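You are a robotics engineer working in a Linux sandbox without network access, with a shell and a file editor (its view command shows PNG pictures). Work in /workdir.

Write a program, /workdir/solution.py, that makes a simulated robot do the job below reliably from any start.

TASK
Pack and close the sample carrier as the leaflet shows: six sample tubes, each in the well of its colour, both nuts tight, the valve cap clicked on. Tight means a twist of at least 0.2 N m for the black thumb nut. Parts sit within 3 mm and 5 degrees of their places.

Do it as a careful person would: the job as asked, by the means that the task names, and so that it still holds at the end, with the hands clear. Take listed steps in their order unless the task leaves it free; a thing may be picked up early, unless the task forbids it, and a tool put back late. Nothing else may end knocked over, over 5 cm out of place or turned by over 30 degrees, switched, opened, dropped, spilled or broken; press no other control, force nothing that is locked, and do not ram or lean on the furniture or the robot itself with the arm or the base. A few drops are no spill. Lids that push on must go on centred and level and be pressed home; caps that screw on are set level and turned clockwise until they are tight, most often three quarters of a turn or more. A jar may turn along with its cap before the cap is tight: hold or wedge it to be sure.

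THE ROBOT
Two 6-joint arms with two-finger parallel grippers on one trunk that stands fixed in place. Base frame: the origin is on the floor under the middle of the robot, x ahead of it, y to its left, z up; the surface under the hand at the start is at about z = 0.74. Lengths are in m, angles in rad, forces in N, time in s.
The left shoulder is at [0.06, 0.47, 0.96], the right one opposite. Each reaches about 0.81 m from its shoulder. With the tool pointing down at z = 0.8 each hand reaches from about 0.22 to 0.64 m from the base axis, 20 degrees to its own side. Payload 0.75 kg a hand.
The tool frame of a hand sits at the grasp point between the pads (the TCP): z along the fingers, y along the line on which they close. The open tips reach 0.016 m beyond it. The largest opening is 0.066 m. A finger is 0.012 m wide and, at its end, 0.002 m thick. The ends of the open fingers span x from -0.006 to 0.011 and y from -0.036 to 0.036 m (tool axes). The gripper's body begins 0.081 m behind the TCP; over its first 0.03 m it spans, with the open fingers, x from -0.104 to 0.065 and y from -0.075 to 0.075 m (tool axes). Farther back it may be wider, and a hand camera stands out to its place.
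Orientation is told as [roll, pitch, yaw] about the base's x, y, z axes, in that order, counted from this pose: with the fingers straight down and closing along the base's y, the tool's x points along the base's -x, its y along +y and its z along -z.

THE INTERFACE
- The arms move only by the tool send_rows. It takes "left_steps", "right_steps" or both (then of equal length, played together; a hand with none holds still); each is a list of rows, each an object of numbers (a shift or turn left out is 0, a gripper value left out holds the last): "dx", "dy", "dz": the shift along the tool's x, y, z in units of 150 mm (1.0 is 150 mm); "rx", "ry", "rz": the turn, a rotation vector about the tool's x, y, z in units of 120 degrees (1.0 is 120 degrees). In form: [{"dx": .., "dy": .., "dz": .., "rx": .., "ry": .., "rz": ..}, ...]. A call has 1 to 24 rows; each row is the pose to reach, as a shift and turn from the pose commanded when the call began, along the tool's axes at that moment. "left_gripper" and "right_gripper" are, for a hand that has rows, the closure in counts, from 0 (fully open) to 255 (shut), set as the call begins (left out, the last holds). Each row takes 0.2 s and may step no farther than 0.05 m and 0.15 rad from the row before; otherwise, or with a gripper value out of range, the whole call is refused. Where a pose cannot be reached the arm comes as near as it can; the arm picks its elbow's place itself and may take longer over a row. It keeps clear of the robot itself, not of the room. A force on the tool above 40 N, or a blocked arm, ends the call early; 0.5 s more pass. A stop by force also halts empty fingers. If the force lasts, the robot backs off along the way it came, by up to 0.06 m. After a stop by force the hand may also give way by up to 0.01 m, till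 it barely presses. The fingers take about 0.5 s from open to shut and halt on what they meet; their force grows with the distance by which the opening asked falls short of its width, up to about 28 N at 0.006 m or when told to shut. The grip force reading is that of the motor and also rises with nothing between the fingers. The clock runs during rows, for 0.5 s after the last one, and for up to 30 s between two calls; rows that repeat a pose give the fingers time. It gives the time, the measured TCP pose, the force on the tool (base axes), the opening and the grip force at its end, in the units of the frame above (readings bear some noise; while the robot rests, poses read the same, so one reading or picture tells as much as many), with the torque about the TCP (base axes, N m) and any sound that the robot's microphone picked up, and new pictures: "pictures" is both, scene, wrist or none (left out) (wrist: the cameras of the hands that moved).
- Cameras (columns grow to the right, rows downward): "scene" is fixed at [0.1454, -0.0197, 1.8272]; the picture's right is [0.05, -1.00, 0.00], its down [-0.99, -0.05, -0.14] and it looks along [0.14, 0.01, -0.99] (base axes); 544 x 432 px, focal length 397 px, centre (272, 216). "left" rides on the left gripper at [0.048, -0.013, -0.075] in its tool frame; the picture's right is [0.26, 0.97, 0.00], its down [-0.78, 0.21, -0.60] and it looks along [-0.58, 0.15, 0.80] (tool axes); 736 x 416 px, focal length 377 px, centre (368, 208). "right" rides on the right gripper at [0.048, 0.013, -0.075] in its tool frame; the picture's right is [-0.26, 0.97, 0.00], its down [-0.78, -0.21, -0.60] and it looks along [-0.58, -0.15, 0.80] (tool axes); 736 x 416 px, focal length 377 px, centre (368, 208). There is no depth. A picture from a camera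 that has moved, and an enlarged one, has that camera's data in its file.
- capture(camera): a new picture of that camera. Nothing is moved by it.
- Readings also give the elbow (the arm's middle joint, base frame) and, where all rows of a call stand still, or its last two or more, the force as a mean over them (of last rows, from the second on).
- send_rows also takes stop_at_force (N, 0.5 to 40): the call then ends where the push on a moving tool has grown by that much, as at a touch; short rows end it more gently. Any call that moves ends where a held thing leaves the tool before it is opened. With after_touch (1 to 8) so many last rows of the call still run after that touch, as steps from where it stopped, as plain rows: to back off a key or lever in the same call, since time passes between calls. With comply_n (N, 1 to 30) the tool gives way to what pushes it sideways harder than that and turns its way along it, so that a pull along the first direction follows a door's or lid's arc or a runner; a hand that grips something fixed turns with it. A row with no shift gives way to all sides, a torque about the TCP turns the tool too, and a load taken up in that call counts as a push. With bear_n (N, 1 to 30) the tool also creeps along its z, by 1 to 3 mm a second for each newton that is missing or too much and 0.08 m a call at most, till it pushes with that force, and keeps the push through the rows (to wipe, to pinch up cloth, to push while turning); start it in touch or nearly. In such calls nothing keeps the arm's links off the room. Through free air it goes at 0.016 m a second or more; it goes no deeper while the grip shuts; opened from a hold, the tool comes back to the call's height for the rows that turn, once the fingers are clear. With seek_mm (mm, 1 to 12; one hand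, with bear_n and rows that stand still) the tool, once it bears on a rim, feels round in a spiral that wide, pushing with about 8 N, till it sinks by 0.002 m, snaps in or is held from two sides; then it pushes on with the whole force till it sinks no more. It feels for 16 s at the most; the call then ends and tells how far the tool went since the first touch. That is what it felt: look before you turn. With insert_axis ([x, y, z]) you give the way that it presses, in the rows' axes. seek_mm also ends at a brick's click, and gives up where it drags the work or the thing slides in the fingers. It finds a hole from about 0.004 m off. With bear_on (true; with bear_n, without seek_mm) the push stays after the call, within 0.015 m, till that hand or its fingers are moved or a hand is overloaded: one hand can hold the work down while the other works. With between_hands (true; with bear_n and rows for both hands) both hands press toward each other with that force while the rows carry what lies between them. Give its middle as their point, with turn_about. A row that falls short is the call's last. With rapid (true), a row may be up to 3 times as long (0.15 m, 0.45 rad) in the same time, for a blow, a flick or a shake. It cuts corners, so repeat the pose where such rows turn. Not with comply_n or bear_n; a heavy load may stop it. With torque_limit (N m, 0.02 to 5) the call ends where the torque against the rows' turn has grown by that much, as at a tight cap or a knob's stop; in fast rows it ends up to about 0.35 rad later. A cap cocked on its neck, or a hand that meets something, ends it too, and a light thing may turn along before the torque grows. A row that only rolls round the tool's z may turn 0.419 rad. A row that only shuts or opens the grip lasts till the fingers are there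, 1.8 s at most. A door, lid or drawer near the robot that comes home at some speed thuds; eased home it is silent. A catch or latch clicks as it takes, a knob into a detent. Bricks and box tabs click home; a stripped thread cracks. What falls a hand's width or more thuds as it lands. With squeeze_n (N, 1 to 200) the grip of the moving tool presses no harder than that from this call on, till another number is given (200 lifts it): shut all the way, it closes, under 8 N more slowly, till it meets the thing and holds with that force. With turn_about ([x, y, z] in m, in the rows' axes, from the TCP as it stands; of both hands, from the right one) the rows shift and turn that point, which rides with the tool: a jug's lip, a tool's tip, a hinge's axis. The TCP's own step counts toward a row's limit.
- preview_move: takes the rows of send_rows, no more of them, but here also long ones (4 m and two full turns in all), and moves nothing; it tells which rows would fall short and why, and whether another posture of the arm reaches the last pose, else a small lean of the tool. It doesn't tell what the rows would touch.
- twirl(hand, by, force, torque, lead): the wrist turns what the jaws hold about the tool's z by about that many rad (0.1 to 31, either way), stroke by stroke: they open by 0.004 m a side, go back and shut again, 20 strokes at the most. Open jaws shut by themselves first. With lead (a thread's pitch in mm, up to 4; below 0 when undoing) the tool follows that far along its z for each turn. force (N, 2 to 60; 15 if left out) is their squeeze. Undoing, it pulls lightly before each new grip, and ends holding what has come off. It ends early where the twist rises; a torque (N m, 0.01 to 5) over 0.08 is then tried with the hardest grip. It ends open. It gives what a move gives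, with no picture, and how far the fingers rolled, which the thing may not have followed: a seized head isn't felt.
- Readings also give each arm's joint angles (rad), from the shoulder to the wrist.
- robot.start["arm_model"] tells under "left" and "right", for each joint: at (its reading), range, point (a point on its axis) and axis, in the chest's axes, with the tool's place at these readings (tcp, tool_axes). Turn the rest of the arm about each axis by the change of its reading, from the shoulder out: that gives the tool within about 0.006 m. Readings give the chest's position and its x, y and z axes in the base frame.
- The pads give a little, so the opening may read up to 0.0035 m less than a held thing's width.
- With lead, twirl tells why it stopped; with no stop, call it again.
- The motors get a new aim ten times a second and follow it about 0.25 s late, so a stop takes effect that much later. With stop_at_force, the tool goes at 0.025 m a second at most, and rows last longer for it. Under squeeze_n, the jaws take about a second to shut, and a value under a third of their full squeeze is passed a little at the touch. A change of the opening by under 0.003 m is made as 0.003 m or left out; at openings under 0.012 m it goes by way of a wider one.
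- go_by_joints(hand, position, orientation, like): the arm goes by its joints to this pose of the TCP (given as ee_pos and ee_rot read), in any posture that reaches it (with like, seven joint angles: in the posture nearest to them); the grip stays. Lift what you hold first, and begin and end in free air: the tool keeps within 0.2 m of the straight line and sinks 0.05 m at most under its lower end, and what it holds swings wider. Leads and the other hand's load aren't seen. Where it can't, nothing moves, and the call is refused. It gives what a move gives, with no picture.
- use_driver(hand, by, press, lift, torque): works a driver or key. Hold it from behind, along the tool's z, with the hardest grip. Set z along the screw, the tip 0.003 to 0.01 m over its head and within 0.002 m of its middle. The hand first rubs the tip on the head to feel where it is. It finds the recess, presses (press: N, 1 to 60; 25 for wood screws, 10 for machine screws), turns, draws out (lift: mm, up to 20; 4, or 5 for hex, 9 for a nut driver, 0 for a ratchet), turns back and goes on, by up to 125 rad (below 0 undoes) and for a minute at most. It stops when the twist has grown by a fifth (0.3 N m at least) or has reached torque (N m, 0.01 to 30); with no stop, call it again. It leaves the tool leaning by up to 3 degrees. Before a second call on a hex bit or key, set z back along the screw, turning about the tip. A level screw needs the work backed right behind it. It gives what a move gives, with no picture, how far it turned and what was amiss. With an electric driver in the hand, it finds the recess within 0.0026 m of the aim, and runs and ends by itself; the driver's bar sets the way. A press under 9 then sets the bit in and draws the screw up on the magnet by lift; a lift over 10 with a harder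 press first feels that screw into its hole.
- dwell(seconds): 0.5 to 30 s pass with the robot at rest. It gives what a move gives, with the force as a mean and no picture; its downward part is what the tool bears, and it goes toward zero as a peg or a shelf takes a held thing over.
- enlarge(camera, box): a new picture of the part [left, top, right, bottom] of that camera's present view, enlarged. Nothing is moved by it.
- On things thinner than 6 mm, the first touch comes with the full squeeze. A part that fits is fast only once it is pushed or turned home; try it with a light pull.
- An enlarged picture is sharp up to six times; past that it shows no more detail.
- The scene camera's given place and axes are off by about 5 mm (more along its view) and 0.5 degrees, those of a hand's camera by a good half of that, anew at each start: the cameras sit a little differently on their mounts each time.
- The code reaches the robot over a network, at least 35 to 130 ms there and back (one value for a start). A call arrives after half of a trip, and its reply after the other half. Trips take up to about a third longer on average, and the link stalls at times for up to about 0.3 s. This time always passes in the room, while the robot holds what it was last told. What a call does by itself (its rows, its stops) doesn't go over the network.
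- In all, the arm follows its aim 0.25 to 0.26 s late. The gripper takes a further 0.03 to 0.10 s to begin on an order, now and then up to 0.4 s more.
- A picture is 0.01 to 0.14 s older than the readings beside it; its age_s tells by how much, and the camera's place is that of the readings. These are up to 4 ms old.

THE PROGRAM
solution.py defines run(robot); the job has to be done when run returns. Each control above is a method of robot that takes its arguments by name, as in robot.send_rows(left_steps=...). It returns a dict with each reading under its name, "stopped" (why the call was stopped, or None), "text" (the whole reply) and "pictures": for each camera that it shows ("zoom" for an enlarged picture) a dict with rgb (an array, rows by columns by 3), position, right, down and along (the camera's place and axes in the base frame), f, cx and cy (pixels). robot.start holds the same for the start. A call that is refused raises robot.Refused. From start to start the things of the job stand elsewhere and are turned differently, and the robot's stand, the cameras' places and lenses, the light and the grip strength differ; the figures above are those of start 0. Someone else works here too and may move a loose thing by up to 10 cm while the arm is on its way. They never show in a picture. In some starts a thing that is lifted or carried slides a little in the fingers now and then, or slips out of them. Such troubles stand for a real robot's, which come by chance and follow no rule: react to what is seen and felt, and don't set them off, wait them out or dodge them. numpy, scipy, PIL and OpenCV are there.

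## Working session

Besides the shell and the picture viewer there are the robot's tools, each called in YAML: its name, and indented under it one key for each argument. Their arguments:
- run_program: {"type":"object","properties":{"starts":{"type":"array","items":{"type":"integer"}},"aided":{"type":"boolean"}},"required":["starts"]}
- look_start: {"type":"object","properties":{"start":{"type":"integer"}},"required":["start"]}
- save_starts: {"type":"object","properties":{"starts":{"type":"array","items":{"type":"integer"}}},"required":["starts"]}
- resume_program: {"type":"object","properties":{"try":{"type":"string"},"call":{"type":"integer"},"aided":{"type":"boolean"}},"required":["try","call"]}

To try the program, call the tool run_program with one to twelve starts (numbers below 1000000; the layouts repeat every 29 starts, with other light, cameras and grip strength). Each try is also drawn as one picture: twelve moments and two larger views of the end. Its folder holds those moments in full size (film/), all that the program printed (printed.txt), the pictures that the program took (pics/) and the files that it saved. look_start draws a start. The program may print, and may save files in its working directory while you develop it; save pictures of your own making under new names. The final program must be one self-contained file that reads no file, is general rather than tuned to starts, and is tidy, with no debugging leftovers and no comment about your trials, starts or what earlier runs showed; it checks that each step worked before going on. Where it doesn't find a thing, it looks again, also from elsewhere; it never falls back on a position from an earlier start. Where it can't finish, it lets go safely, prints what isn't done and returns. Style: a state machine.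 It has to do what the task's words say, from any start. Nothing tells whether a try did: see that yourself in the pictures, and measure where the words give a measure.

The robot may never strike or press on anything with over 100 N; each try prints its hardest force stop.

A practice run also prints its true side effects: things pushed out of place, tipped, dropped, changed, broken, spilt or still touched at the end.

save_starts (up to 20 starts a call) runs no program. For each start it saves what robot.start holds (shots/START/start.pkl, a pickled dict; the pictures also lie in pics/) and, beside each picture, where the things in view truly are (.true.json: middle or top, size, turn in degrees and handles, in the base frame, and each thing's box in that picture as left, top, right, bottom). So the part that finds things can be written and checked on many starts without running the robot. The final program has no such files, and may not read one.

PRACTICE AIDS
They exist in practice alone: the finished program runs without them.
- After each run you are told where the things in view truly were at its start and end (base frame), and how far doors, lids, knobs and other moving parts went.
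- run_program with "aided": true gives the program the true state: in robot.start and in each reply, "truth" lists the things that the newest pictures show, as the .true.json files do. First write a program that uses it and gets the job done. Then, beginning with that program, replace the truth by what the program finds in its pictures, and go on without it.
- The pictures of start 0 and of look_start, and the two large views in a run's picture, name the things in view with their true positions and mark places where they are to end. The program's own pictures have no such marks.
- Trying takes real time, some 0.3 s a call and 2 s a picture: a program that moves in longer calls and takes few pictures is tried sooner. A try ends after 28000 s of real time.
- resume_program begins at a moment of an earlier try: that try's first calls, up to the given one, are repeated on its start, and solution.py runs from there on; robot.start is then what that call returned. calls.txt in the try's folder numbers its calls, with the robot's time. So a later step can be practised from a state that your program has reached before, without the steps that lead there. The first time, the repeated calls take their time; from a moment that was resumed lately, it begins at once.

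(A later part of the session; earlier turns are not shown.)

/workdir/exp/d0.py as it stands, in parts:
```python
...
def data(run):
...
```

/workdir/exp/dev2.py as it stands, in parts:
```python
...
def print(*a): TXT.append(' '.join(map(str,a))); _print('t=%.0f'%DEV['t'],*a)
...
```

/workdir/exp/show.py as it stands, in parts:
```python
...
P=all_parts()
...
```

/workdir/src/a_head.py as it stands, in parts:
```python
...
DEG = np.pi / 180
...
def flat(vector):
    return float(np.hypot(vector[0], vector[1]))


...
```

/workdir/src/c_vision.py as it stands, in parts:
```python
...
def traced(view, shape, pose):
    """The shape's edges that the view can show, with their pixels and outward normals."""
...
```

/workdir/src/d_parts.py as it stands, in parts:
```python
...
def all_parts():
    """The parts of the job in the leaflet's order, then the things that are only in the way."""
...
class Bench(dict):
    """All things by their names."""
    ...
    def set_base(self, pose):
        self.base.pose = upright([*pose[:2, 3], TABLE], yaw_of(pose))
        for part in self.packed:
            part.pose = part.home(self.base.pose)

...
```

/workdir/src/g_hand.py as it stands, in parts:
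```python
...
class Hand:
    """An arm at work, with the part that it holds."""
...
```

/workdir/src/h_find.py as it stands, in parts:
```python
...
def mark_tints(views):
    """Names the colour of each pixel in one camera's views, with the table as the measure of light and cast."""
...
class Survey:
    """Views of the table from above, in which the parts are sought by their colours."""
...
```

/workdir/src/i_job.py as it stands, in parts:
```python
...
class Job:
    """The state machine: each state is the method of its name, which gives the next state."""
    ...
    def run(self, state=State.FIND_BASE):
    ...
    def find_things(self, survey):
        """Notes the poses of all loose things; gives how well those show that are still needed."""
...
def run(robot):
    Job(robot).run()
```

```bash
cd /workdir; cat src/h_find.py; cat exp/dev2.py exp/show.py exp/d0.py exp/d3.py exp/p1.py
```

```text
# ---------------------------------------------------------------- finding the parts on the table

PALETTE = dict(table=(200, 188, 160), grey=(190, 189, 181), beads=(195, 160, 115), red=(240, 90, 85),
               orange=(265, 160, 75), yellow=(265, 240, 105), green=(105, 165, 110), blue=(100, 140, 220),
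               purple=(150, 105, 190))
TINTS = (*PALETTE, 'white', 'dark')
UNSEEN = len(TINTS)
PAINTS = {**{tint: tint for tint in TINTS}, 'white': 'white grey', 'orange': 'orange beads'}
RESTING = np.array([5 * MM, 5 * MM, 0.2 * MM, 0.001, 0.001, 0.08])


def chroma(rgb):
    rgb = np.asarray(rgb, np.float32) + 3
    return rgb / rgb.sum(-1, keepdims=True)


def mark_tints(views):
    """Names the colour of each pixel in one camera's views, with the table as the measure of light and cast."""
    fingers = np.max([view.cue('bright') for view in views], 0)
    fingers = cv2.dilate(np.uint8(fingers < 0.45 * np.percentile(fingers, 75)), np.ones((7, 7))) > 0
    samples = np.array([view.rgb[~fingers][::23] for view in views])
    table = np.median(samples.reshape(-1, 3), 0)
    palette = chroma(list(PALETTE.values()))
    for view, colours in zip(views, samples):
        apart = np.linalg.norm(chroma(colours) - chroma(table), axis=1)
        smooth = view.cue('any')
        rgb = smooth * np.float32(PALETTE['table'] / np.median(colours[apart <= np.percentile(apart, 30)], 0))
        tints = (2 * chroma(rgb) @ palette.T - np.square(palette).sum(1)).argmax(-1)
        level = rgb.max(-1)
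        tints[(tints == TINTS.index('grey')) & (level > 215) | (smooth.min(-1) > 235)] = TINTS.index('white')
        tints[(tints <= TINTS.index('grey')) & (level < 110) | (level < 45)] = TINTS.index('dark')
        tints[fingers] = UNSEEN
        view.hidden, view.tints = np.float32(fingers), np.uint8(tints)


def ring(*radii, at=(0, 0)):
    return np.concatenate([at + radius * MM * spokes(np.arange(1 + 3 * radius) * 2 * np.pi / (1 + 3 * radius))[:, :2]
                           for radius in radii])


def strip(start, end, *sides):
    return np.array([(x, y) for x in np.arange(start, end + 1) for y in sides]) * MM


def belt(discs, *margins):
    return np.concatenate([rounded(np.array(discs) + [0, 0, margin * MM], 0, '').points[:, :2] for margin in margins])


def tube_marks(colour):
    paint = PAINTS[colour]
    return [(60, ring(4, 8, 10), paint, 1), (28, ring(5, 10, 12), 'not table', 0.75), (56, ring(0, 4, 8), colour, 0.6),
            (60, ring(19), 'not ' + paint, 0.6), (15, ring(24, 34), 'table', 0.6)]


def standing_marks():
    """What shows each part, in the order of search: heights in mm, places, their tints, the share that is enough."""
    metal = 'white grey'
    nut = [(12, ring(5, 8, 10), 'dark', 1), (12, ring(18), 'not dark', 1), (0, ring(22), 'table', 0.7)]
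    return {
        'base': [(33, ring(10, 30, 40, 48), 'not table white', 1), (33, ring(20, 35, 50), 'not table white grey dark', 0.2),
                 (15, belt(PLATE, -6), metal, 1), (15, ring(10, 20, at=(0.085, 0)), metal, 1),
                 (15, ring(10, 20, at=(-0.085, 0)), metal, 1), (5, belt(PLATE, 10), 'table', 0.9)],
        'holder': [(18, belt(RACK, -4), 'grey', 0.9), (18, strip(-80, 80, -22, 22), 'grey dark', 0.9),
                   (5, belt(RACK, 10), 'table', 0.9)],
        'keeper': [(3, ring(26, 34, 43), metal, 1), (3, ring(34, 43), 'white', 0.8), (0, ring(53, 57), 'table', 1)],
        'bell': [(8, belt(FLANGE, -5), metal, 1), (8, ring(8, at=(0.09, 0)), metal, 0.8), (8, ring(8, at=(-0.09, 0)), metal, 0.8),
                 (4, belt(FLANGE, 7), 'table', 0.8), (105, ring(0, 5, 10), metal + ' dark', 0.7)],
        'gasket': [(13, ring(55, 56, 57), 'green', 1), (13, ring(47, 66), 'not green', 1)],
        **{f'{colour} tube': tube_marks(colour) for colour in ('purple', *COLOURS) if colour != 'white'},
        'desiccant': [(25, ring(0, 4, 8), 'beads orange', 0.7), (55, ring(0, 4, 8), 'beads orange', 0.6),
                      (82, ring(0, 4, 8), 'not beads orange', 1), (82, ring(0, 4, 8), 'not table', 0.6), (15, ring(24, 34), 'table', 0.6),
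                      (50, ring(19), 'not beads orange', 0.7)],
        'white tube': tube_marks('white'),
        'first nut': nut,
        'second nut': nut,
        'valve cap': [(11, ring(0, 3, 5), 'red', 1), (11, ring(14), 'not red', 1), (0, ring(18), 'table', 0.7)]}


def lying_marks(part):
    """The same for a part on its side, with its axis along x; none for one that cannot lie so."""
    if part.name == 'desiccant':
        return [(11, strip(14, 40, -6, 0, 6), 'beads orange', 0.9), (11, strip(44, 70, -6, 0, 6), 'beads orange', 0.9),
                (11, np.r_[strip(-6, 6, 0), strip(78, 90, 0)], 'not beads orange', 0.9),
                (11, strip(0, 84, -18, 18), 'table', 0.7)]
    if part.name.endswith('tube'):
        paint = PAINTS[part.name.split()[0]]
        return [(14, strip(20, 38, -10, 0, 10), paint + ' white grey', 0.8), (14, strip(53, 60, -7, 0, 7), paint, 0.9),
                (14, strip(67, 72, -6, 0, 6), 'not ' + paint, 0.8), (14, strip(0, 10, -6, 0, 6), 'not ' + paint, 0.6),
                (14, strip(15, 62, -20, 20), 'table', 0.7)]
    return []


MARKS = standing_marks()


class Survey:
    """Views of the table from above, in which the parts are sought by their colours."""
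    CORNER, SPAN = np.array([0.15, -0.55]), np.array([0.65, 1.3])

    def __init__(self, views):
        self.views = views
        self.tints = [view.tints.copy() for view in views]

    def counts(self, height, names, step):
        """For each place at that height, how many views show one of those tints, and how many show it at all."""
        plane = np.array([[0, step, self.CORNER[0]], [step, 0, self.CORNER[1]], [0, 0, TABLE + height], [0, 0, 1]])
        wanted = np.zeros(256, np.uint8)
        wanted[:UNSEEN] = np.isin(TINTS, names.split()) != names.startswith('not')
        agree = seen = 0
        for view, tints in zip(self.views, self.tints):
            lens = np.c_[view.f * np.eye(3, 2), [*view.centre, 1]]
            laid = cv2.warpPerspective(tints, lens @ inv(view.pose)[:3] @ plane, np.int32(self.SPAN / step)[::-1].tolist(),
                                       flags=cv2.INTER_NEAREST | cv2.WARP_INVERSE_MAP, borderValue=UNSEEN)
            agree, seen = agree + cv2.LUT(laid, wanted), seen + np.uint8(laid < UNSEEN)
        return np.dstack([agree, seen]).astype(np.float32)

    @staticmethod
    def shares(counts, cells):
        """The share of views that agree with a mark, for every place of its part; little seen counts for little."""
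        cells = np.round(cells).astype(int)
        reach = abs(cells).max()
        kernel = np.zeros((2 * reach + 1,) * 2, np.float32)
        np.add.at(kernel, tuple((cells + reach).T), 1 / len(cells))
        sums = np.maximum(cv2.filter2D(counts, -1, kernel, borderType=cv2.BORDER_CONSTANT), 0)
        return (sums[..., 0] + 0.08) / (sums[..., 1] + 0.3)

    def candidates(self, marks, yaws):
        """Scores and poses of the places where the marks agree best, the best first."""
        step = 0.005 if abs(marks[-1][1]).max() > 0.09 or len(marks) > 4 and len(yaws) > 1 else 0.0025
        counts, scores = [self.counts(height * MM, names, step) for height, _, names, _ in marks], []
        for yaw in yaws:
            shares = np.minimum([self.shares(count, places @ turn(Z * yaw)[:2, :2].T / step) / enough
                                 for count, (_, places, _, enough) in zip(counts, marks)], 1)
            scores.append(np.sqrt(shares.min(0) * shares.mean(0)))
        best, turns = np.max(scores, 0), np.argmax(scores, 0)
        for _ in range(4):
            cell = np.unravel_index(best.argmax(), best.shape)
            if best[cell] > 0.52:
                yield best[cell], upright([*self.CORNER + step * np.array(cell), TABLE], yaws[turns[cell]])
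            cv2.circle(best, (int(cell[1]), int(cell[0])), int(0.02 / step), 0, -1)

    def proven(self, part, shape, pose):
        """The pose fitted to the shape's edges, and the share of these that show."""
        middle = carry(pose, [Z * part.height / 2])
        views = [view for view in self.views if view.shows(view.pixels(middle))[0]] or self.views
        slack = (RESTING.reshape(2, 3) @ abs(pose[:3, :3])).ravel()
        fit = refine(views, shape, pose, slack, (6, 4, 3, 2))
        return fit.support, levelled(fit.pose)

    def seek(self, part, marks, shape, foot=lambda place: 0.0):
        """How well the part shows where it shows best, and its pose there; foot tells on what it stands at a place."""
        turnable = part.radius > 0.07
        postures = [(marks, HEADINGS / 2 if turnable else [0.0], np.eye(4))]
        if part.handled and lying_marks(part):
            postures.append((lying_marks(part), HEADINGS, shift(z=part.radius) @ turn(Y * np.pi / 2)))
        found = [(0.0, None)]
        for marks, yaws, posture in postures:
            for score, pose in self.candidates(marks, yaws):
                support, pose = self.proven(part, shape, shift(z=foot(pose[:3, 3])) @ pose @ posture)
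                doubts = sum(flat(pose[:3, 3] - old[:3, 3]) < 0.015 and lies(old) == lies(pose) for old in part.missed_at)
                found.append((0.6 * score + 0.4 * support - 0.1 * doubts, pose))
                if found[-1][0] > 0.8:
                    break
        return max(found, key=by_score)

    def share(self, place, height, places, names):
        """The share of pixels at those places round a place that have one of the tints."""
        points = np.c_[places + place[:2], np.full(len(places), TABLE + height)]
        tints = []
        for view in self.views:
            pixels = view.pixels(points)
            tints += [TINTS[view.tints[row, column]] for column, row in np.int32(pixels[view.shows(pixels)].round())]
        return np.isin(tints, names.split()).sum() / (len(tints) + 1)

    def account_for(self, part):
        """Blanks a part that is known, so that it is not taken for another."""
        for view, tints in zip(self.views, self.tints):
            covered = np.zeros_like(tints)
            for hull in part.hulls(part.pose, 2 * MM):
                cv2.fillConvexPoly(covered, cv2.convexHull(np.int32(view.pixels(hull))), 1)
            if part.name == 'holder':
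                tints[(covered > 0) & np.isin(tints, [TINTS.index('grey'), TINTS.index('dark')])] = TINTS.index('table')
            else:
                tints[covered > 0] = UNSEEN


import pickle,time,os
np.set_printoptions(precision=1,suppress=True,linewidth=200)
LOG=[]; UNITS=np.repeat([1000,1/DEG],3); DEV=dict(t=0,calls=0,truth={},job=None,n=0); TXT=[]
def fmt(a): return '%.2f'%a if isinstance(a,(float,np.floating)) else str(a)
def say(*a): TXT.append('  '+' '.join(map(fmt,a)))
def keep(tag,view=None,**k):
    if view is not None:
        k.setdefault('hidden',view.hidden>0); k['hidden']=np.packbits(k['hidden'])
        k.update(jpg=cv2.imencode('.jpg',np.clip(view.rgb,0,255).astype(np.uint8)[...,::-1],[1,95,cv2.IMWRITE_JPEG_SAMPLING_FACTOR,cv2.IMWRITE_JPEG_SAMPLING_FACTOR_444])[1],bgr=1,f=view.f,c=view.centre+.5,pose=view.pose.copy())
    TXT.append('  #%d %s'%(len(LOG),tag)) if tag not in('survey','sight') else 0
    LOG.append(dict(tag=tag,t=DEV['t'],**k))
def err(a): return np.r_[(a.pose[:3,3]-a.goal[:3,3])*1000,untwist(a.pose@inv(a.goal))[3:]/DEG]
def spy(name,r):
    DEV['calls']+=1; DEV['t']=r.get('time_s',DEV['t'])
    for l in r['text'].split('\n'):
        if 'heard' in l: say(l)
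def audit(job): return ' '.join('%s:%d,%d%s'%(n.replace(' tube','').replace(' ',''),*(p.place[:2]*1000),'L'*int(lies(p.pose))) if p.pose is not None else n+':None' for n,p in job.bench.items() if not p.packed)
def snapshot(job,state):
    d=lambda o,*skip:{k:v for k,v in o.__dict__.items() if k not in skip}
    plan=job.plan and dict(d(job.plan,'arm'),arm=job.plan.arm.side)
    return pickle.dumps(dict(state=state.name,arms={s:d(a,'link') for s,a in job.arms.items()},parts={n:d(p,'shape','posts','width','tips','seat','entry','play','mass') for n,p in job.bench.items()},leaflet=job.bench.leaflet,
      hands={s:(h.part and h.part.name,h.held) for s,h in job.hands.items()},plan=plan,part=job.part and job.part.name,flags=(job.calibrated,job.tight),gains=job.eyes.gains))
def entered(job,state):
    DEV['job']=job; TXT.append('%s %s t=%.0f call=%d cpu=%.0f'%(state.name,job.part.name if job.part else '',DEV['t'],DEV['calls'],time.process_time()))
    LOG.append(dict(tag='state',calls=DEV['calls'],t=DEV['t'],snap=snapshot(job,state)))
RESUME=None
_print=print
def print(*a): TXT.append(' '.join(map(str,a))); _print('t=%.0f'%DEV['t'],*a)
def run(robot):
    try:
        if RESUME and robot.start['time_s']>1:
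            old=pickle.load(open(f'/workdir/runs/{RESUME}/log.pkl','rb')); e=min((e for e in old if e['tag']=='state'),key=lambda e:(abs(e['t']-robot.start['time_s']),-e['calls'])); st=pickle.loads(e['snap'])
            if not robot.start.get('left_ee_pos'): robot.start=robot.dwell(seconds=.5)
            robot.start=dict(robot.start,pictures=old[0]['pics']); LOG.append(old[0]); job=Job(robot); DEV.update(calls=e['calls'],t=e['t'])
            for s,a in job.arms.items(): a.__dict__.update(st['arms'][s])
            for n,p in job.bench.items(): p.__dict__.update(st['parts'][n])
            for s,h in job.hands.items(): h.part,h.held=st['hands'][s][0] and job.bench[st['hands'][s][0]],st['hands'][s][1]
            job.bench.leaflet=st['leaflet']; job.part=st['part'] and job.bench[st['part']]; job.calibrated,job.tight=st['flags']
            if st['plan']: job.plan=Plan(**dict(st['plan'],arm=job.arms[st['plan']['arm']]))
            job.run(State[st['state']])
        else:
            LOG.append(dict(tag='pics',pics={k:v for k,v in robot.start['pictures'].items() if k!='scene'})); Job(robot).run()
    finally:
        open('trace.txt','w').write('\n'.join(TXT)+'\n'); pickle.dump(LOG,open('log.pkl','wb'))
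# usage: show.py run filter [cols] ; filter is a python expr on e,i
from t1 import *
def load(run):
    L=pickle.load(open(f'/workdir/runs/{run}/log.pkl','rb'))
    for e in L:
        if 'jpg' in e:
            rgb=cv2.imdecode(e['jpg'],1); v=View(dict(rgb=rgb,f=e['f'],cx=e['c'][0],cy=e['c'][1]),e['pose'])
            v.hidden=np.unpackbits(e['hidden'])[:v.hidden.size].reshape(v.hidden.shape).astype(np.float32); e['v']=v
    return L
P=all_parts()
def over(e,dim=True):
    v=e['v']; sets=[]
    if e.get('fit') is not None and P[e['name']].shape: sets=[(traced(v,P[e['name']].shape,e['fit'])[1],(0,255,255))]
    h=v.hidden; v.hidden=h*0; im=draw(v,sets); v.hidden=h
    cs,_=cv2.findContours(np.uint8(h>0),cv2.RETR_LIST,cv2.CHAIN_APPROX_SIMPLE); cv2.drawContours(im,cs,-1,(255,0,255),1)
    cv2.putText(im,f"{e['i']} {e['tag']} {e.get('name','')}",(5,20),0,.7,(255,255,0),2); return im
if __name__=='__main__':
    ims=[]
    for run in sys.argv[1].split(','):
        L=load(run)
        for i,e in enumerate(L):
            e['i']=i; tag=e['tag']; name=e.get('name',''); n=len(L)
            if 'v' in e and eval(sys.argv[2]): ims.append(over(e))
    print(len(ims)); sheet(ims[:int(sys.argv[4]) if len(sys.argv)>4 else 12],int(sys.argv[3]) if len(sys.argv)>3 else 3,W=1800)
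from show import *
NAMES={'carrier base':'base','gasket ring':'gasket','desiccant cartridge':'desiccant','keeper disc':'keeper','carrier bell':'bell','sample holder':'holder'}
RUNS=[f'028_start{s}' for s in (116,118,120,121,122,123,124,125,126,127)]+[f'029_start{s}' for s in range(128,140)]
def data(run):
    L=load(run); w=[e for e in L if e['tag']=='world'][0]; G=w['base']@inv(w['B0']); T={}; nuts=['first nut','second nut']
    for t in w['truth']:
        n=NAMES.get(t['name'],t['name'].replace('sample ',''))
        if n=='black thumb nut':
            if not nuts: continue
            n=nuts.pop(0)
        T[n]=G@upright(t['centre'][:2]+[t['foot_top_z'][0]],t['yaw']*DEG)
    S=[e for e in L if e['tag']=='survey']
    for cam in('left','right'):
        mine=[e['v'] for e in S if e['cam']==cam]
        dark=np.max([cv2.blur(v.rgb.max(-1),(3,3)) for v in mine],0)<90
        for v in mine: v.hidden=cv2.dilate(np.float32(dark),np.ones((7,7)))
    return S,T,w
from d0 import *
from multiprocessing import Pool
cv2.setNumThreads(1)
exec(open('/workdir/src/h_find.py').read())
PO=all_marks()
runs=[r for r in RUNS if r[-3:] in sys.argv[1:]] or RUNS
def one(run):
    S,T,w=data(run); t0=time.time(); stat={}
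    for cam in('left','right'): mark_tints([e['v'] for e in S if e['cam']==cam])
    sv=Survey([e['v'] for e in S]); P=all_parts(); out=[]
    for n,po in PO.items():
        big=n in('base','bell','holder'); k=dict(yaws=np.arange(36)*5*DEG,step=.005) if big else {}
        sc,p=sv.find(po,**k); P[n].pose=p
        tr=[T[k] for k in T if k==n or 'nut' in k and 'nut' in n] or [p]; t=min(tr,key=lambda t:flat(p[:3,3]-t[:3,3]))
        d=flat(p[:3,3]-t[:3,3])*1000
        yaw=wrapped(yaw_of(p)-yaw_of(t),np.pi)/DEG if big else 0
        s2=sv.find(po,[yaw_of(t)*big],ruled_out=[p[:3,3]]+[p[:3,3]+.025*r for r in spokes(np.arange(6))]+([p[:3,3]+.05*r for r in spokes(np.arange(12)*.52)] if P[n].radius>.04 else []))[0]
        c=np.round((t[:2,3]-sv.CORNER)/.0025).astype(int); sh=sv.last[:,c[0],c[1]]*[m[3] for m in po]
        z=t[2,3]-TABLE; vs=[v for v in sv.views if v.shows(v.pixels(carry(p,[[0,0,P[n].height/2]])))[0]] or sv.views
        f=refine(vs,P[n].shape,shift(z=z)@p,[5*MM,5*MM,.2*MM,.001,.001,.05],(6,4,3,2)); d2=flat(f.pose[:3,3]-t[:3,3])*1000; y2=wrapped(yaw_of(f.pose)-yaw_of(t),np.pi)/DEG*big
        stat[n]=(sc,s2,d,abs(yaw),d2,abs(y2),f.support,*sh)
        if d>7 or abs(yaw)>5 or (sc-s2<.15 and n!='first nut') or sc<.65: out.append('%s %.2f/%.2f d%.0f y%.0f %s'%(n,sc,s2,d,yaw,sh))
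        sv.account_for(P[n])
    if out: print(run[-3:],'%.0fs'%(time.time()-t0),'; '.join(out))
    return stat
R=Pool(2).map(one,runs)
for n in PO: a=np.array([r[n] for r in R]); print(n,'score',np.percentile(a[:,0],[0,50]),'2nd',np.percentile(a[:,1],[50,100]),'d',np.percentile(a[:,2],[50,100]),'yaw',a[:,3].max().round(1),'| d',np.percentile(a[:,4],[50,100]).round(1),'yaw',a[:,5].max().round(1),'sup',np.percentile(a[:,6],[0,50]))
from t1 import *
exec(open('/workdir/src/f_plan.py').read())
import json
TR=json.load(open('/workdir/truth.json'))
class FA(Arm):
    def __init__(s,side): s.side=side; s.sign=1 if side=='left' else -1; s.shoulder=np.array([.06,.47*s.sign,.96]); s.errors=np.zeros(18)
L,R=FA('left'),FA('right')
NAMES={'carrier base':'base','gasket ring':'gasket','desiccant cartridge':'desiccant','keeper disc':'keeper','carrier bell':'bell','sample holder':'holder'}
def world(s):
    P=all_parts(); nuts=['first nut','second nut']
    for t in TR[str(s)]:
        n=NAMES.get(t['name'],t['name'].replace('sample ',''))
        if n=='black thumb nut': n=nuts.pop(0)
        if n in P: P[n].pose=upright(t['centre'][:2]+[t['foot_top_z'][0]],t['yaw']*DEG)
    for c,k in zip(('yellow','green','blue','white','orange','red'),(1,2,3,4,5,0)): P[c+' tube'].station=WELLS[k]
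    return P
def desc(p):
    h=lambda T:round(np.arctan2(-T[1,0],-T[0,0])/DEG)
    return '%s l%d h%d/%d c%.1f'%(p.arm.side[0],round(np.arcsin(p.take[2,0]*-1)/DEG),h(p.take),h(p.put),p.cost) if p else 'NONE'
if __name__=='__main__':
  for s in map(int,sys.argv[1:]):
    P=world(s); out=[]; t0=time.time()
    for part in list(P.values())[:13]:
        if 'nut' in part.name or part.pose is None: continue
        goal=part.release(P['base'].pose); p=plan_move(P,L,part,goal); txt=''
        if not p or p.cost>2.5:
            opts=[]
            for spot in free_spots(P,part):
                r=plan_move(P,R,part,shift(*spot)); 
                if not r: continue
                old=part.pose; part.pose=shift(*spot); q=plan_move(P,L,part,goal); part.pose=old
                if q: txt=desc(r)+' @%.2f,%.2f '%tuple(spot[:2]); p=q; break
        if not p or p.cost>3 or (txt and r.cost>3): out.append(part.name+': '+txt+desc(p))
        part.pose=part.home(P['base'].pose)
    print(s,'%.0fs'%(time.time()-t0),' | '.join(out),flush=True)
```

```bash
cd /workdir; cat src/i_job.py
```

```text
# ---------------------------------------------------------------- the job

class State(Enum):
    FIND_BASE = auto()
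    CALIBRATE = auto()
    SURVEY = auto()
    CHOOSE = auto()
    SHIFT = auto()
    PICK = auto()
    SEAT = auto()
    PRESS_GASKET = auto()
    SET_NUT = auto()
    RUN_DOWN = auto()
    TOW = auto()
    TIGHTEN = auto()
    CLICK_CAP = auto()
    CHECK = auto()
    RECOVER = auto()
    DONE = auto()


SURVEY_ROWS = ((0.0, 1.07), (-0.08, 1.03), (0.09, 1.03))
RING_COLOURS = np.array([(200, 30, 30), (230, 200, 30), (30, 140, 50), (30, 70, 200), (230, 230, 230), (240, 130, 20)])
MOST_SETBACKS = 16


class Job:
    """The state machine: each state is the method of its name, which gives the next state."""

    def __init__(self, robot):
        link = Link(robot)
        self.arms = {side: Arm(link, side) for side in ('left', 'right')}
        self.eyes, self.bench = Eyes(link, self.arms), Bench()
        self.hands = {side: Hand(arm, self.eyes, self.bench) for side, arm in self.arms.items()}
        self.left, self.right = self.hands.values()
        self.calibrated = self.tight = False
        self.part = self.plan = None
        self.strokes = {}
        self.tally = Counter()

    def run(self, state=State.FIND_BASE):
        try:
            while state is not State.DONE:
                entered(self, state)  # dev
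                try:
                    state = getattr(self, state.name.lower())()
                except Setback as setback:
                    print(f'Setback in {state.name}: {setback}')
                    self.tally['setbacks'] += 1
                    if self.tally['setbacks'] > MOST_SETBACKS:
                        raise GiveUp('too many setbacks')
                    state = State.RECOVER
        except GiveUp as reason:
            print('Giving up:', reason)
        self.finish()

    def finish(self):
        for hand in self.hands.values():
            try:
                self.empty(hand)
            except Setback as setback:
                print(f'The {hand.arm.side} hand could not withdraw: {setback}')
        undone = [f'the {part.name} is not packed' for part in self.bench.unpacked] + ['the nuts are not tight'] * (not self.tight)
        print('Not done: ' + ', '.join(undone) if undone else 'The carrier is packed and closed.')

    def working(self, arm):
        """The hand of that arm, with the other one out of its way."""
        for hand in self.hands.values():
            if hand.arm is not arm:
                hand.park()
        return self.hands[arm.side]

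    def empty(self, hand):
        """Frees the hand, sets down what it holds and parks it."""
        hand.come_free()
        if hand.part:
            part, held = hand.part, hand.held
            goals = [upright(spot, heading) for spot in free_spots(self.bench, part) for heading in HEADINGS]
            costs = [Site(self.bench, part, goal, part.width + RELEASE_BY).cost(hand.arm, goal @ inv(held), 0.05) for goal in goals]
            if min(costs, default=np.inf) == np.inf:
                raise Setback(f'there is no room to set the {part.name} down')
            goal = goals[np.argmin(costs)]
            hand.put_down(goal @ inv(held), goal)
        hand.park()

    # ------------------------------------------------------------ learning where things are

    def find_base(self):
        for hand in self.hands.values():
            hand.arm.jump(hand.rest)
        self.eyes.sights.clear()
        base, views = self.bench.base, []
        for aside, height in SURVEY_ROWS:
            views += self.left.survey(aside - 0.15, height)
            worth, pose = Survey(views).seek(base, MARKS['base'], base.shape)
            say('base', worth, pose is not None and (pose[:2, 3] * 1000, yaw_of(pose) / DEG))  # dev
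            if worth > 0.5:
                self.bench.set_base(pose)
                return State.CALIBRATE
        raise GiveUp('the base was not found')

    def calibrate(self):
        base, likeness = self.bench.base.pose, np.zeros((6, 6))
        rims = WELLS[:, None] + Z * 0.0334 + 0.016 * spokes(np.arange(24) * 15 * DEG)
        for arm, count in ((self.left.arm, 10), (self.right.arm, 6)):
            seen = 0
            for pose in viewpoints(arm, carry(base, Z * BLOCK_TOP), count):
                arm.swing(pose)
                view, wells = self.eyes.sight(arm, base, 0.045 if seen < 3 else 0.012)
                if wells is not None:
                    seen += 1
                    colours = np.median(sample(view.rgb, view.pixels(carry(wells, rims))), 1)
                    likeness += unit(RING_COLOURS) @ unit(colours).T
                    if seen in (1, 2, 3, 6):
                        base = self.eyes.calibrate(base)[0]
            arm.swing(self.hands[arm.side].rest)
            if seen < count - 2:
                raise Setback(f'the {arm.side} camera saw too little of the wells')
            base, misfits = self.eyes.calibrate(base)
        say('misfits', misfits.mean(), misfits.max(), base[:2, 3] * 1000, yaw_of(base) / DEG)  # dev
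        if np.median(misfits) > 2.5:
            raise Setback('the sights of the wells disagree')
        for colour, well in zip(COLOURS, linear_sum_assignment(-likeness)[1]):
            self.bench[f'{colour} tube'].station = WELLS[well]
        self.bench.set_base(base)
        self.bench.leaflet = base[0, 3] + 0.13
        self.calibrated = True
        return State.SURVEY

    def survey(self):
        """Looks over the table, and again from elsewhere while something does not show well."""
        views = []
        for aside, height in SURVEY_ROWS:
            for hand in self.hands.values():
                views += hand.survey(aside, height)
                hand.arm.swing(hand.rest)
            worths = self.find_things(Survey(views))
            say('survey', {name: round(float(worth), 2) for name, worth in worths.items() if worth < 0.75}, audit(self))  # dev
            if min(worths.values()) > 0.58:
                break
        if worths['base'] < 0.45:
            raise GiveUp('the base was not found again')
        return State.CHOOSE

    def find_things(self, survey):
        """Notes the poses of all loose things; gives how well those show that are still needed."""
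        bench, base, worths = self.bench, self.bench.base, {}
        worths['base'], pose = survey.seek(base, MARKS['base'][2:], plate_shape)
        if pose is not None:
            pose = spun(pose, np.pi * round(wrapped(yaw_of(base.pose) - yaw_of(pose)) / np.pi))
            if abs(carry(pose, STUDS) - carry(base.pose, STUDS)).max() > 0.003:
                bench.set_base(pose)
        for part in (base, *bench.packed):
            survey.account_for(part)

        def foot(place):
            if part.name == 'gasket':
                return 0.01 * (survey.share(place, 0.008, ring(10, 20, 30, 40), 'grey blue dark') > 0.1)
            racked = part.name.endswith('tube') and bench['holder'].pose is not None
            return 0.004 * (racked and clearance(place[None], bench['holder'].posts_at(bench['holder'].pose)) < -0.005)

        for name, marks in MARKS.items():
            part = bench[name]
            if part is not base and not part.packed:
                worth, pose = survey.seek(part, marks, part.shape, foot)
                part.pose = pose if worth > 0.45 else None
                if part.seat:
                    worths[name] = worth
                if part.pose is not None:
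                    survey.account_for(part)
        gasket = bench['gasket']
        if not gasket.packed and gasket.pose is not None and gasket.place[2] > TABLE + 0.005:
            bench['gasket rest'].pose = shift(*gasket.place[:2], TABLE)
        return worths

    # ------------------------------------------------------------ deciding what comes next

    def choose(self):
        bench = self.bench
        first, second = bench.nuts
        if first.packed and first.proud > 0.002 and not second.packed:
            return State.RUN_DOWN
        if second.packed and not self.tight:
            return State.TIGHTEN
        if not bench.unpacked:
            return State.DONE
        part = bench.unpacked[0]
        if part is first:
            self.assign_nuts()
        elif part is second and not self.plan_strokes(second):
            return State.TOW
        parts = [other for other in bench.unpacked if other is part or other.name.endswith('tube') and part.name.endswith('tube')]
        for self.part in sorted((part for part in parts if part.pose is not None), key=lambda part: -part.place[1]):
            state = self.plan_for(self.part)
            if state:
                return state
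        raise Setback(f'the {part.name} was not found' if part.pose is None else f'no hand can get at the {part.name}')

    def assign_nuts(self):
        """The nut and the stud nearer to the left arm come first."""
        bench, shoulder = self.bench, self.left.arm.shoulder
        poses = sorted((nut.pose for nut in bench.nuts), key=lambda pose: 9 if pose is None else flat(pose[:3, 3] - shoulder))
        studs = sorted(STUDS, key=lambda stud: flat(carry(bench.base.pose, stud) - shoulder))
        for nut, pose, stud in zip(bench.nuts, poses, studs):
            nut.pose, nut.station = pose, stud

    def plan_strokes(self, nut):
        home = nut.home(self.bench.base.pose)
        self.strokes[nut] = cheapest(plan_strokes(self.bench, arm, nut, home) for arm in self.arms.values())
        say('strokes', self.strokes[nut] and (self.strokes[nut].arm.side, np.array([self.strokes[nut].lean, self.strokes[nut].arc]) / DEG))  # dev
        return self.strokes[nut]

    def plan_for(self, part):
        """Plans to pack the part, or first to stand it up or hand it over by way of the table; gives the state for that."""
        bench, arms = self.bench, list(self.arms.values())
        spots = free_spots(bench, part)
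        if lies(part.pose):
            self.plan = cheapest(plan_righting(bench, arm, part, spot) for arm in arms for spot in spots[:3])
            return self.plan and State.SHIFT
        part.proud = 0.0
        goal, packers = part.release(bench.base.pose), arms if part in bench.nuts else arms[:1]
        direct = cheapest(plan_move(bench, arm, part, goal) for arm in packers)
        self.plan, state, cost = direct, direct and State.PICK, direct.cost if direct else np.inf
        here = part.pose
        for spot in spots:
            if cost < 2.5 or state is State.SHIFT and cost < 5:
                break
            there = upright(spot, yaw_of(here))
            over = cheapest(plan_move(bench, arm, part, there) for arm in arms)
            part.pose = there
            onward = over and cheapest(plan_move(bench, arm, part, goal) for arm in packers)
            part.pose = here
            if onward and max(over.cost, onward.cost) + 0.7 < cost:
                self.plan, state, cost = over, State.SHIFT, max(over.cost, onward.cost) + 0.7
        say('plan', state, self.plan and (self.plan.arm.side, round(tilt_of(self.plan.take @ DOWN) / DEG)), cost)  # dev
        return state

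    # ------------------------------------------------------------ moving parts

    def shift(self):
        self.tally[self.part] += 1
        if self.tally[self.part] > 8:
            raise GiveUp(f'the {self.part.name} cannot be brought within reach')
        hand = self.working(self.plan.arm)
        hand.pick(self.part, self.plan.take)
        hand.put_down(self.plan.put, self.plan.goal)
        return State.CHOOSE

    @property
    def watchers(self):
        """The big parts hide their places from the hand that holds them."""
        return [self.right] if self.part.name in ('gasket', 'bell') else []

    def pick(self):
        hand = self.working(self.plan.arm)
        for watcher in self.watchers:
            watcher.watch(self.bench.base.place + Z * 0.03)
        hand.pick(self.part, self.plan.take)
        return State.SET_NUT if self.part in self.bench.nuts else State.CLICK_CAP if self.part.name == 'valve cap' else State.SEAT

    def seat(self):
        self.left.seat(self.plan.put, self.watchers)
        self.left.let_go(self.part.home(self.bench.base.pose))
        return State.PRESS_GASKET if self.part.name == 'gasket' else State.CHECK

    def press_gasket(self):
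        for _ in range(6):
            askew = self.right.see_gasket()
            if askew is None:
                break
            if askew[2, 3] + GASKET_WALL * tilt_of(askew) < 0.003:
                self.part.packed = True
                return State.CHOOSE
            base = self.bench.base
            high_side = yaw_of(base.pose) + bearing(-askew[:3, 2])
            spot = base.place + 0.0585 * spokes(high_side) + Z * (PLATE_TOP + 0.008)
            self.left.press(spot, high_side + np.array([90, -90]) * DEG)
        raise Setback('the gasket is not on its seat')

    def check(self):
        hand = self.hands[self.plan.arm.side]
        if not any(watcher.sees_home(self.part) for watcher in (*self.watchers, hand)):
            hand.face(self.part.middle, hand.arm.heading_to(self.part.place), 10 * DEG, self.part.middle[2] + 0.13)
            if not hand.sees_home(self.part):
                raise Setback(f'the {self.part.name} is not at its place')
        self.part.packed = True
        return State.CHOOSE

    # ------------------------------------------------------------ closing the carrier

    def set_nut(self):
        hand = self.hands[self.plan.arm.side]
        hand.set_on_stud(self.plan.put)
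        hand.let_go(shift(*hand.carried[:2, 3], self.part.home(self.bench.base.pose)[2, 3]))
        self.part.packed = True
        return State.CHOOSE

    def screw(self, nut, torque, most):
        strokes = self.strokes.get(nut) or self.plan_strokes(nut)
        if not strokes:
            raise GiveUp(f'no hand can turn the {nut.name}')
        return self.working(strokes.arm).screw(nut, strokes, torque, most)

    def run_down(self):
        """The first nut stays a turn short of tight, so that the bell is drawn down level."""
        nut = self.bench.nuts[0]
        if self.screw(nut, 0.2, 2 * np.pi * (nut.proud - 0.0012) / PITCH)[1]:
            nut.proud -= 0.001
        return State.CHOOSE

    def tow(self):
        self.tally['tows'] += 1
        nut = self.bench.nuts[0]
        plan = plan_tow(self.bench, self.left.arm, self.arms.values(), nut)
        if not plan or self.tally['tows'] > 4:
            raise GiveUp('the second stud is out of reach')
        self.strokes.clear()
        self.working(plan.arm).tow(nut, plan.path)
        self.left.park()
        return State.SURVEY

    def tighten(self):
        """Turns the nuts in turn until neither gives to the torque, then tries each a little harder."""
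        nuts, firm = self.bench.nuts[::-1], set()
        for bout in range(16):
            nut = nuts[bout % 2]
            turned, reached = self.screw(nut, 0.21, 2 * np.pi * (nut.proud / PITCH + 2.5))
            say('bout', nut.name, turned / DEG, reached)  # dev
            firm = set() if not reached else firm | {nut} if turned < 20 * DEG else {nut}
            if len(firm) == 2 and turned < 20 * DEG and bout > 1:
                break
        else:
            raise Setback('the nuts do not come tight')
        for nut in nuts:
            turned, reached = self.screw(nut, 0.26, DEG)
            say('harder', nut.name, turned / DEG, reached)  # dev
        self.tight = True
        self.follow_nuts()
        return State.CHOOSE

    def follow_nuts(self):
        """The carrier shifts a little under the strokes; its nuts tell where it is now."""
        first, second = self.bench.nuts
        yaw = bearing(first.place - second.place) - bearing(first.station)
        self.bench.set_base(upright((first.place + second.place) / 2, yaw))

    def click_cap(self):
        hand, cap = self.left, self.part
        clicked = hand.click_on(self.plan.put)
        hand.let_go(shift(*hand.carried[:2, 3], cap.home(self.bench.base.pose)[2, 3]))
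        for load in (1.5, 2.5):
            if not clicked:
                clicks = hand.arm.link.clicks
                hand.press(cap.place + Z * cap.height, HEADINGS, load)
                clicked = hand.arm.link.clicks > clicks
        return State.CHECK

    def recover(self):
        if not self.calibrated:
            return State.FIND_BASE
        for hand in self.hands.values():
            self.empty(hand)
        return State.SURVEY


def run(robot):
    Job(robot).run()
```

```bash
cd /workdir; cat exp/t1.py | head -40; python3 - <<'E'
import re
s=open('exp/show.py').read()
s=s.replace("rgb=cv2.imdecode(e['jpg'],1); v=","rgb=cv2.imdecode(e['jpg'],1); rgb=rgb[...,::-1] if e.get('bgr') else rgb; v=")
s=s.replace("P=all_parts()\n","P={p.name:p.shape for p in all_parts()}; P.update(carrier=carrier_shape,knob=knob_shape)\n")
s=s.replace("if e.get('fit') is not None and P[e['name']].shape: sets=[(traced(v,P[e['name']].shape,e['fit'])[1],(0,255,255))]","""if e.get('fit') is not None and P[e['name']]:
        sh=seated_gasket_shape if (e['tag'],e['name'])==('check','gasket') else P[e['name']]; sets=[(traced(v,sh,e['fit'])[1],(0,255,255))]""")
open('exp/show.py','w').write(s)
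E
ls runs | tail -15
```

```text
import sys,pickle,time; sys.path.insert(0,'/workdir/exp')
exec(''.join(open(f'/workdir/src/{n}.py').read() for n in('a_head','b_arm','c_vision','d_parts')))
np.set_printoptions(precision=2,suppress=True,linewidth=200)
from PIL import Image
def draw(v,sets,scale=1):
    im=cv2.resize(v.rgb.astype(np.uint8),None,fx=scale,fy=scale,interpolation=cv2.INTER_CUBIC)
    im[cv2.resize(v.hidden,im.shape[1::-1])>0]//=2
    for uv,c in sets:
        for u in uv:
            if np.isfinite(u).all() and abs(u).max()<5000: cv2.circle(im,(int(round(((u[0]+.5)*scale-.5)*16)),int(round(((u[1]+.5)*scale-.5)*16))),14,c,-1,cv2.LINE_AA,4)
    return im
def sheet(ims,n,f='/workdir/v/a.png',W=2000):
    h=max(i.shape[0] for i in ims);w=max(i.shape[1] for i in ims); M=np.zeros((h*((len(ims)+n-1)//n),w*n,3),np.uint8)
    for k,i in enumerate(ims): M[k//n*h:k//n*h+i.shape[0],k%n*w:k%n*w+i.shape[1]]=i
    if M.shape[1]>W: M=cv2.resize(M,None,fx=W/M.shape[1],fy=W/M.shape[1],interpolation=cv2.INTER_AREA)
    Image.fromarray(M).save(f)
if __name__=='__main__':
  for s in (0,1,8):
    L=pickle.load(open(f'/workdir/runs/006_start{s}/log.pkl','rb'))
    t=[t for t in L[0]['rep']['truth'] if t['name']=='carrier base'][0]; B=upright(t['centre'][:2]+[TABLE],t['yaw']*DEG)
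    class R: start=L[0]['rep']
    link=Link(R); out=[]
    for e in L:
        if e['tag']!='view': continue
        link.reply=e['at']; a=Arm(link,e['cam']); pic=e['rep']['pictures']['zoom']; v=View(pic,a.pose@a.lens()); v0=View(pic)
        t0=time.time()
        sc,p=max((slide(v,well_rings,shift(*(v.eye-B[:3,3])*k)@B@turn(Z*y*DEG),.04,.001) for k in(-.04,0,.04) for y in(-3,0,3)),key=lambda r:r[0])
        f=refine([v],well_rings,p,[.02]*3+[.1]*3,(2,1.2,.8,.6,.4,.4))
        out.append((round(sc),round(f.support,2),round(time.time()-t0,1)))
    print(out, untwist(inv(v0.pose)@v.pose)*1000)
028_start125
028_start126
028_start127
029_start128
029_start129
029_start130
029_start131
029_start132
029_start133
029_start134
029_start135
029_start136
029_start137
029_start138
029_start139
```

```bash
cd /workdir; cat > exp/full.py <<'E'
import sys,pickle,time,json; sys.path.insert(0,'/workdir/exp')
import glob
exec(''.join(open(f).read() for f in sorted(glob.glob('/workdir/src/[a-i]_*.py'))))
np.set_printoptions(precision=1,suppress=True,linewidth=200)
cv2.setNumThreads(1)
UNITS=np.repeat([1000,1/DEG],3)
def say(*a): pass
def keep(*a,**k): pass
class FA(Arm):
    def __init__(s,side): s.side=side; s.sign=1 if side=='left' else -1; s.shoulder=np.array([.06,.47*s.sign,.96]); s.errors=np.zeros(18)
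def fakejob():
    j=Job.__new__(Job); j.arms={s:FA(s) for s in('left','right')}; j.bench=Bench(); j.hands={s:Hand(a,None,j.bench) for s,a in j.arms.items()}
    j.left,j.right=j.hands.values(); j.calibrated=True; j.tight=False; j.part=j.plan=None; j.strokes={}; j.tally=Counter(); return j
NAMES={'carrier base':'base','gasket ring':'gasket','desiccant cartridge':'desiccant','keeper disc':'keeper','carrier bell':'bell','sample holder':'holder'}
E
cat > exp/d4.py <<'E'
import d0
from full import *
from multiprocessing import Pool
runs=[r for r in d0.RUNS if r[-3:] in sys.argv[1:]] or d0.RUNS
def one(run):
    S,T,w=d0.data(run); t0=time.time(); j=fakejob(); j.bench.set_base(T['base'])
    for cam in('left','right'): mark_tints([e['v'] for e in S if e['cam']==cam])
    W=j.find_things(Survey([e['v'] for e in S])); out=[]
    for n,p in j.bench.items():
        tr=[T[k] for k in T if k==n or 'nut' in k and 'nut' in n]
        if not tr: continue
        if p.pose is None: out.append(n+' NONE'); continue
        t=min(tr,key=lambda t:flat(p.place-t[:3,3])); d=(p.place-t[:3,3])*1000
        if flat(d)>5 or abs(d[2])>2 or W.get(n,1)<.68: out.append('%s %s w%.2f'%(n,d,W.get(n,1)))
    print(run[-3:],'%.0fs'%(time.time()-t0),'min %.2f'%min(W.values()),'; '.join(out),flush=True)
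Pool(2).map(one,runs)
E
cd exp; time python3 d4.py
```

```text
116 5s min 0.77 
121 6s min 0.73 purple tube [ 6.8 -0.4 -0. ] w1.00
118 5s min 0.70 
122 5s min 0.73 
120 5s min 0.55 bell [ 209.9 -378.     0. ] w0.55
123 5s min 0.80 
127 5s min 0.46 desiccant [-5.5 -3.9  0. ] w0.46
124 5s min 0.63 red tube [ 2.2  1.5 -0.1] w0.66; yellow tube [ 2.8  1.6 -0. ] w0.63; blue tube [7.3 2.1 0. ] w0.68
128 5s min 0.84 
125 5s min 0.77 
129 5s min 0.78 holder [-1.2 -5.8 -0. ] w1.00
126 5s min 0.76 
130 5s min 0.69 desiccant [ 5.2 -2.5 -0. ] w0.69; purple tube [4.9 3.9 0.1] w1.00
133 5s min 0.54 desiccant [-4.1  1.9 -0. ] w0.54; purple tube [ 5.6 -2.3  0. ] w1.00
131 5s min 0.72 desiccant [ 5.8  4.3 -0. ] w0.72; purple tube [ 6.7 -0.6  0. ] w1.00
134 5s min 0.75 
132 5s min 0.72 holder [-0.1 -6.6 -0.1] w1.00; purple tube [ 5.2 -0.8  0. ] w1.00
135 5s min 0.82 bell [ 51.1 -71.8   0.1] w0.86
136 5s min 0.73 purple tube [8.8 1.3 0.1] w1.00
139 5s min 0.76 
137 5s min 0.55 desiccant [-3. -0.  0.] w0.55
138 5s min 0.59 white tube [ 2.4  5.5 -0. ] w0.59; purple tube [9.  1.7 0.1] w1.00
real	1m5.939s
user	1m58.594s
sys	0m1.613s
```

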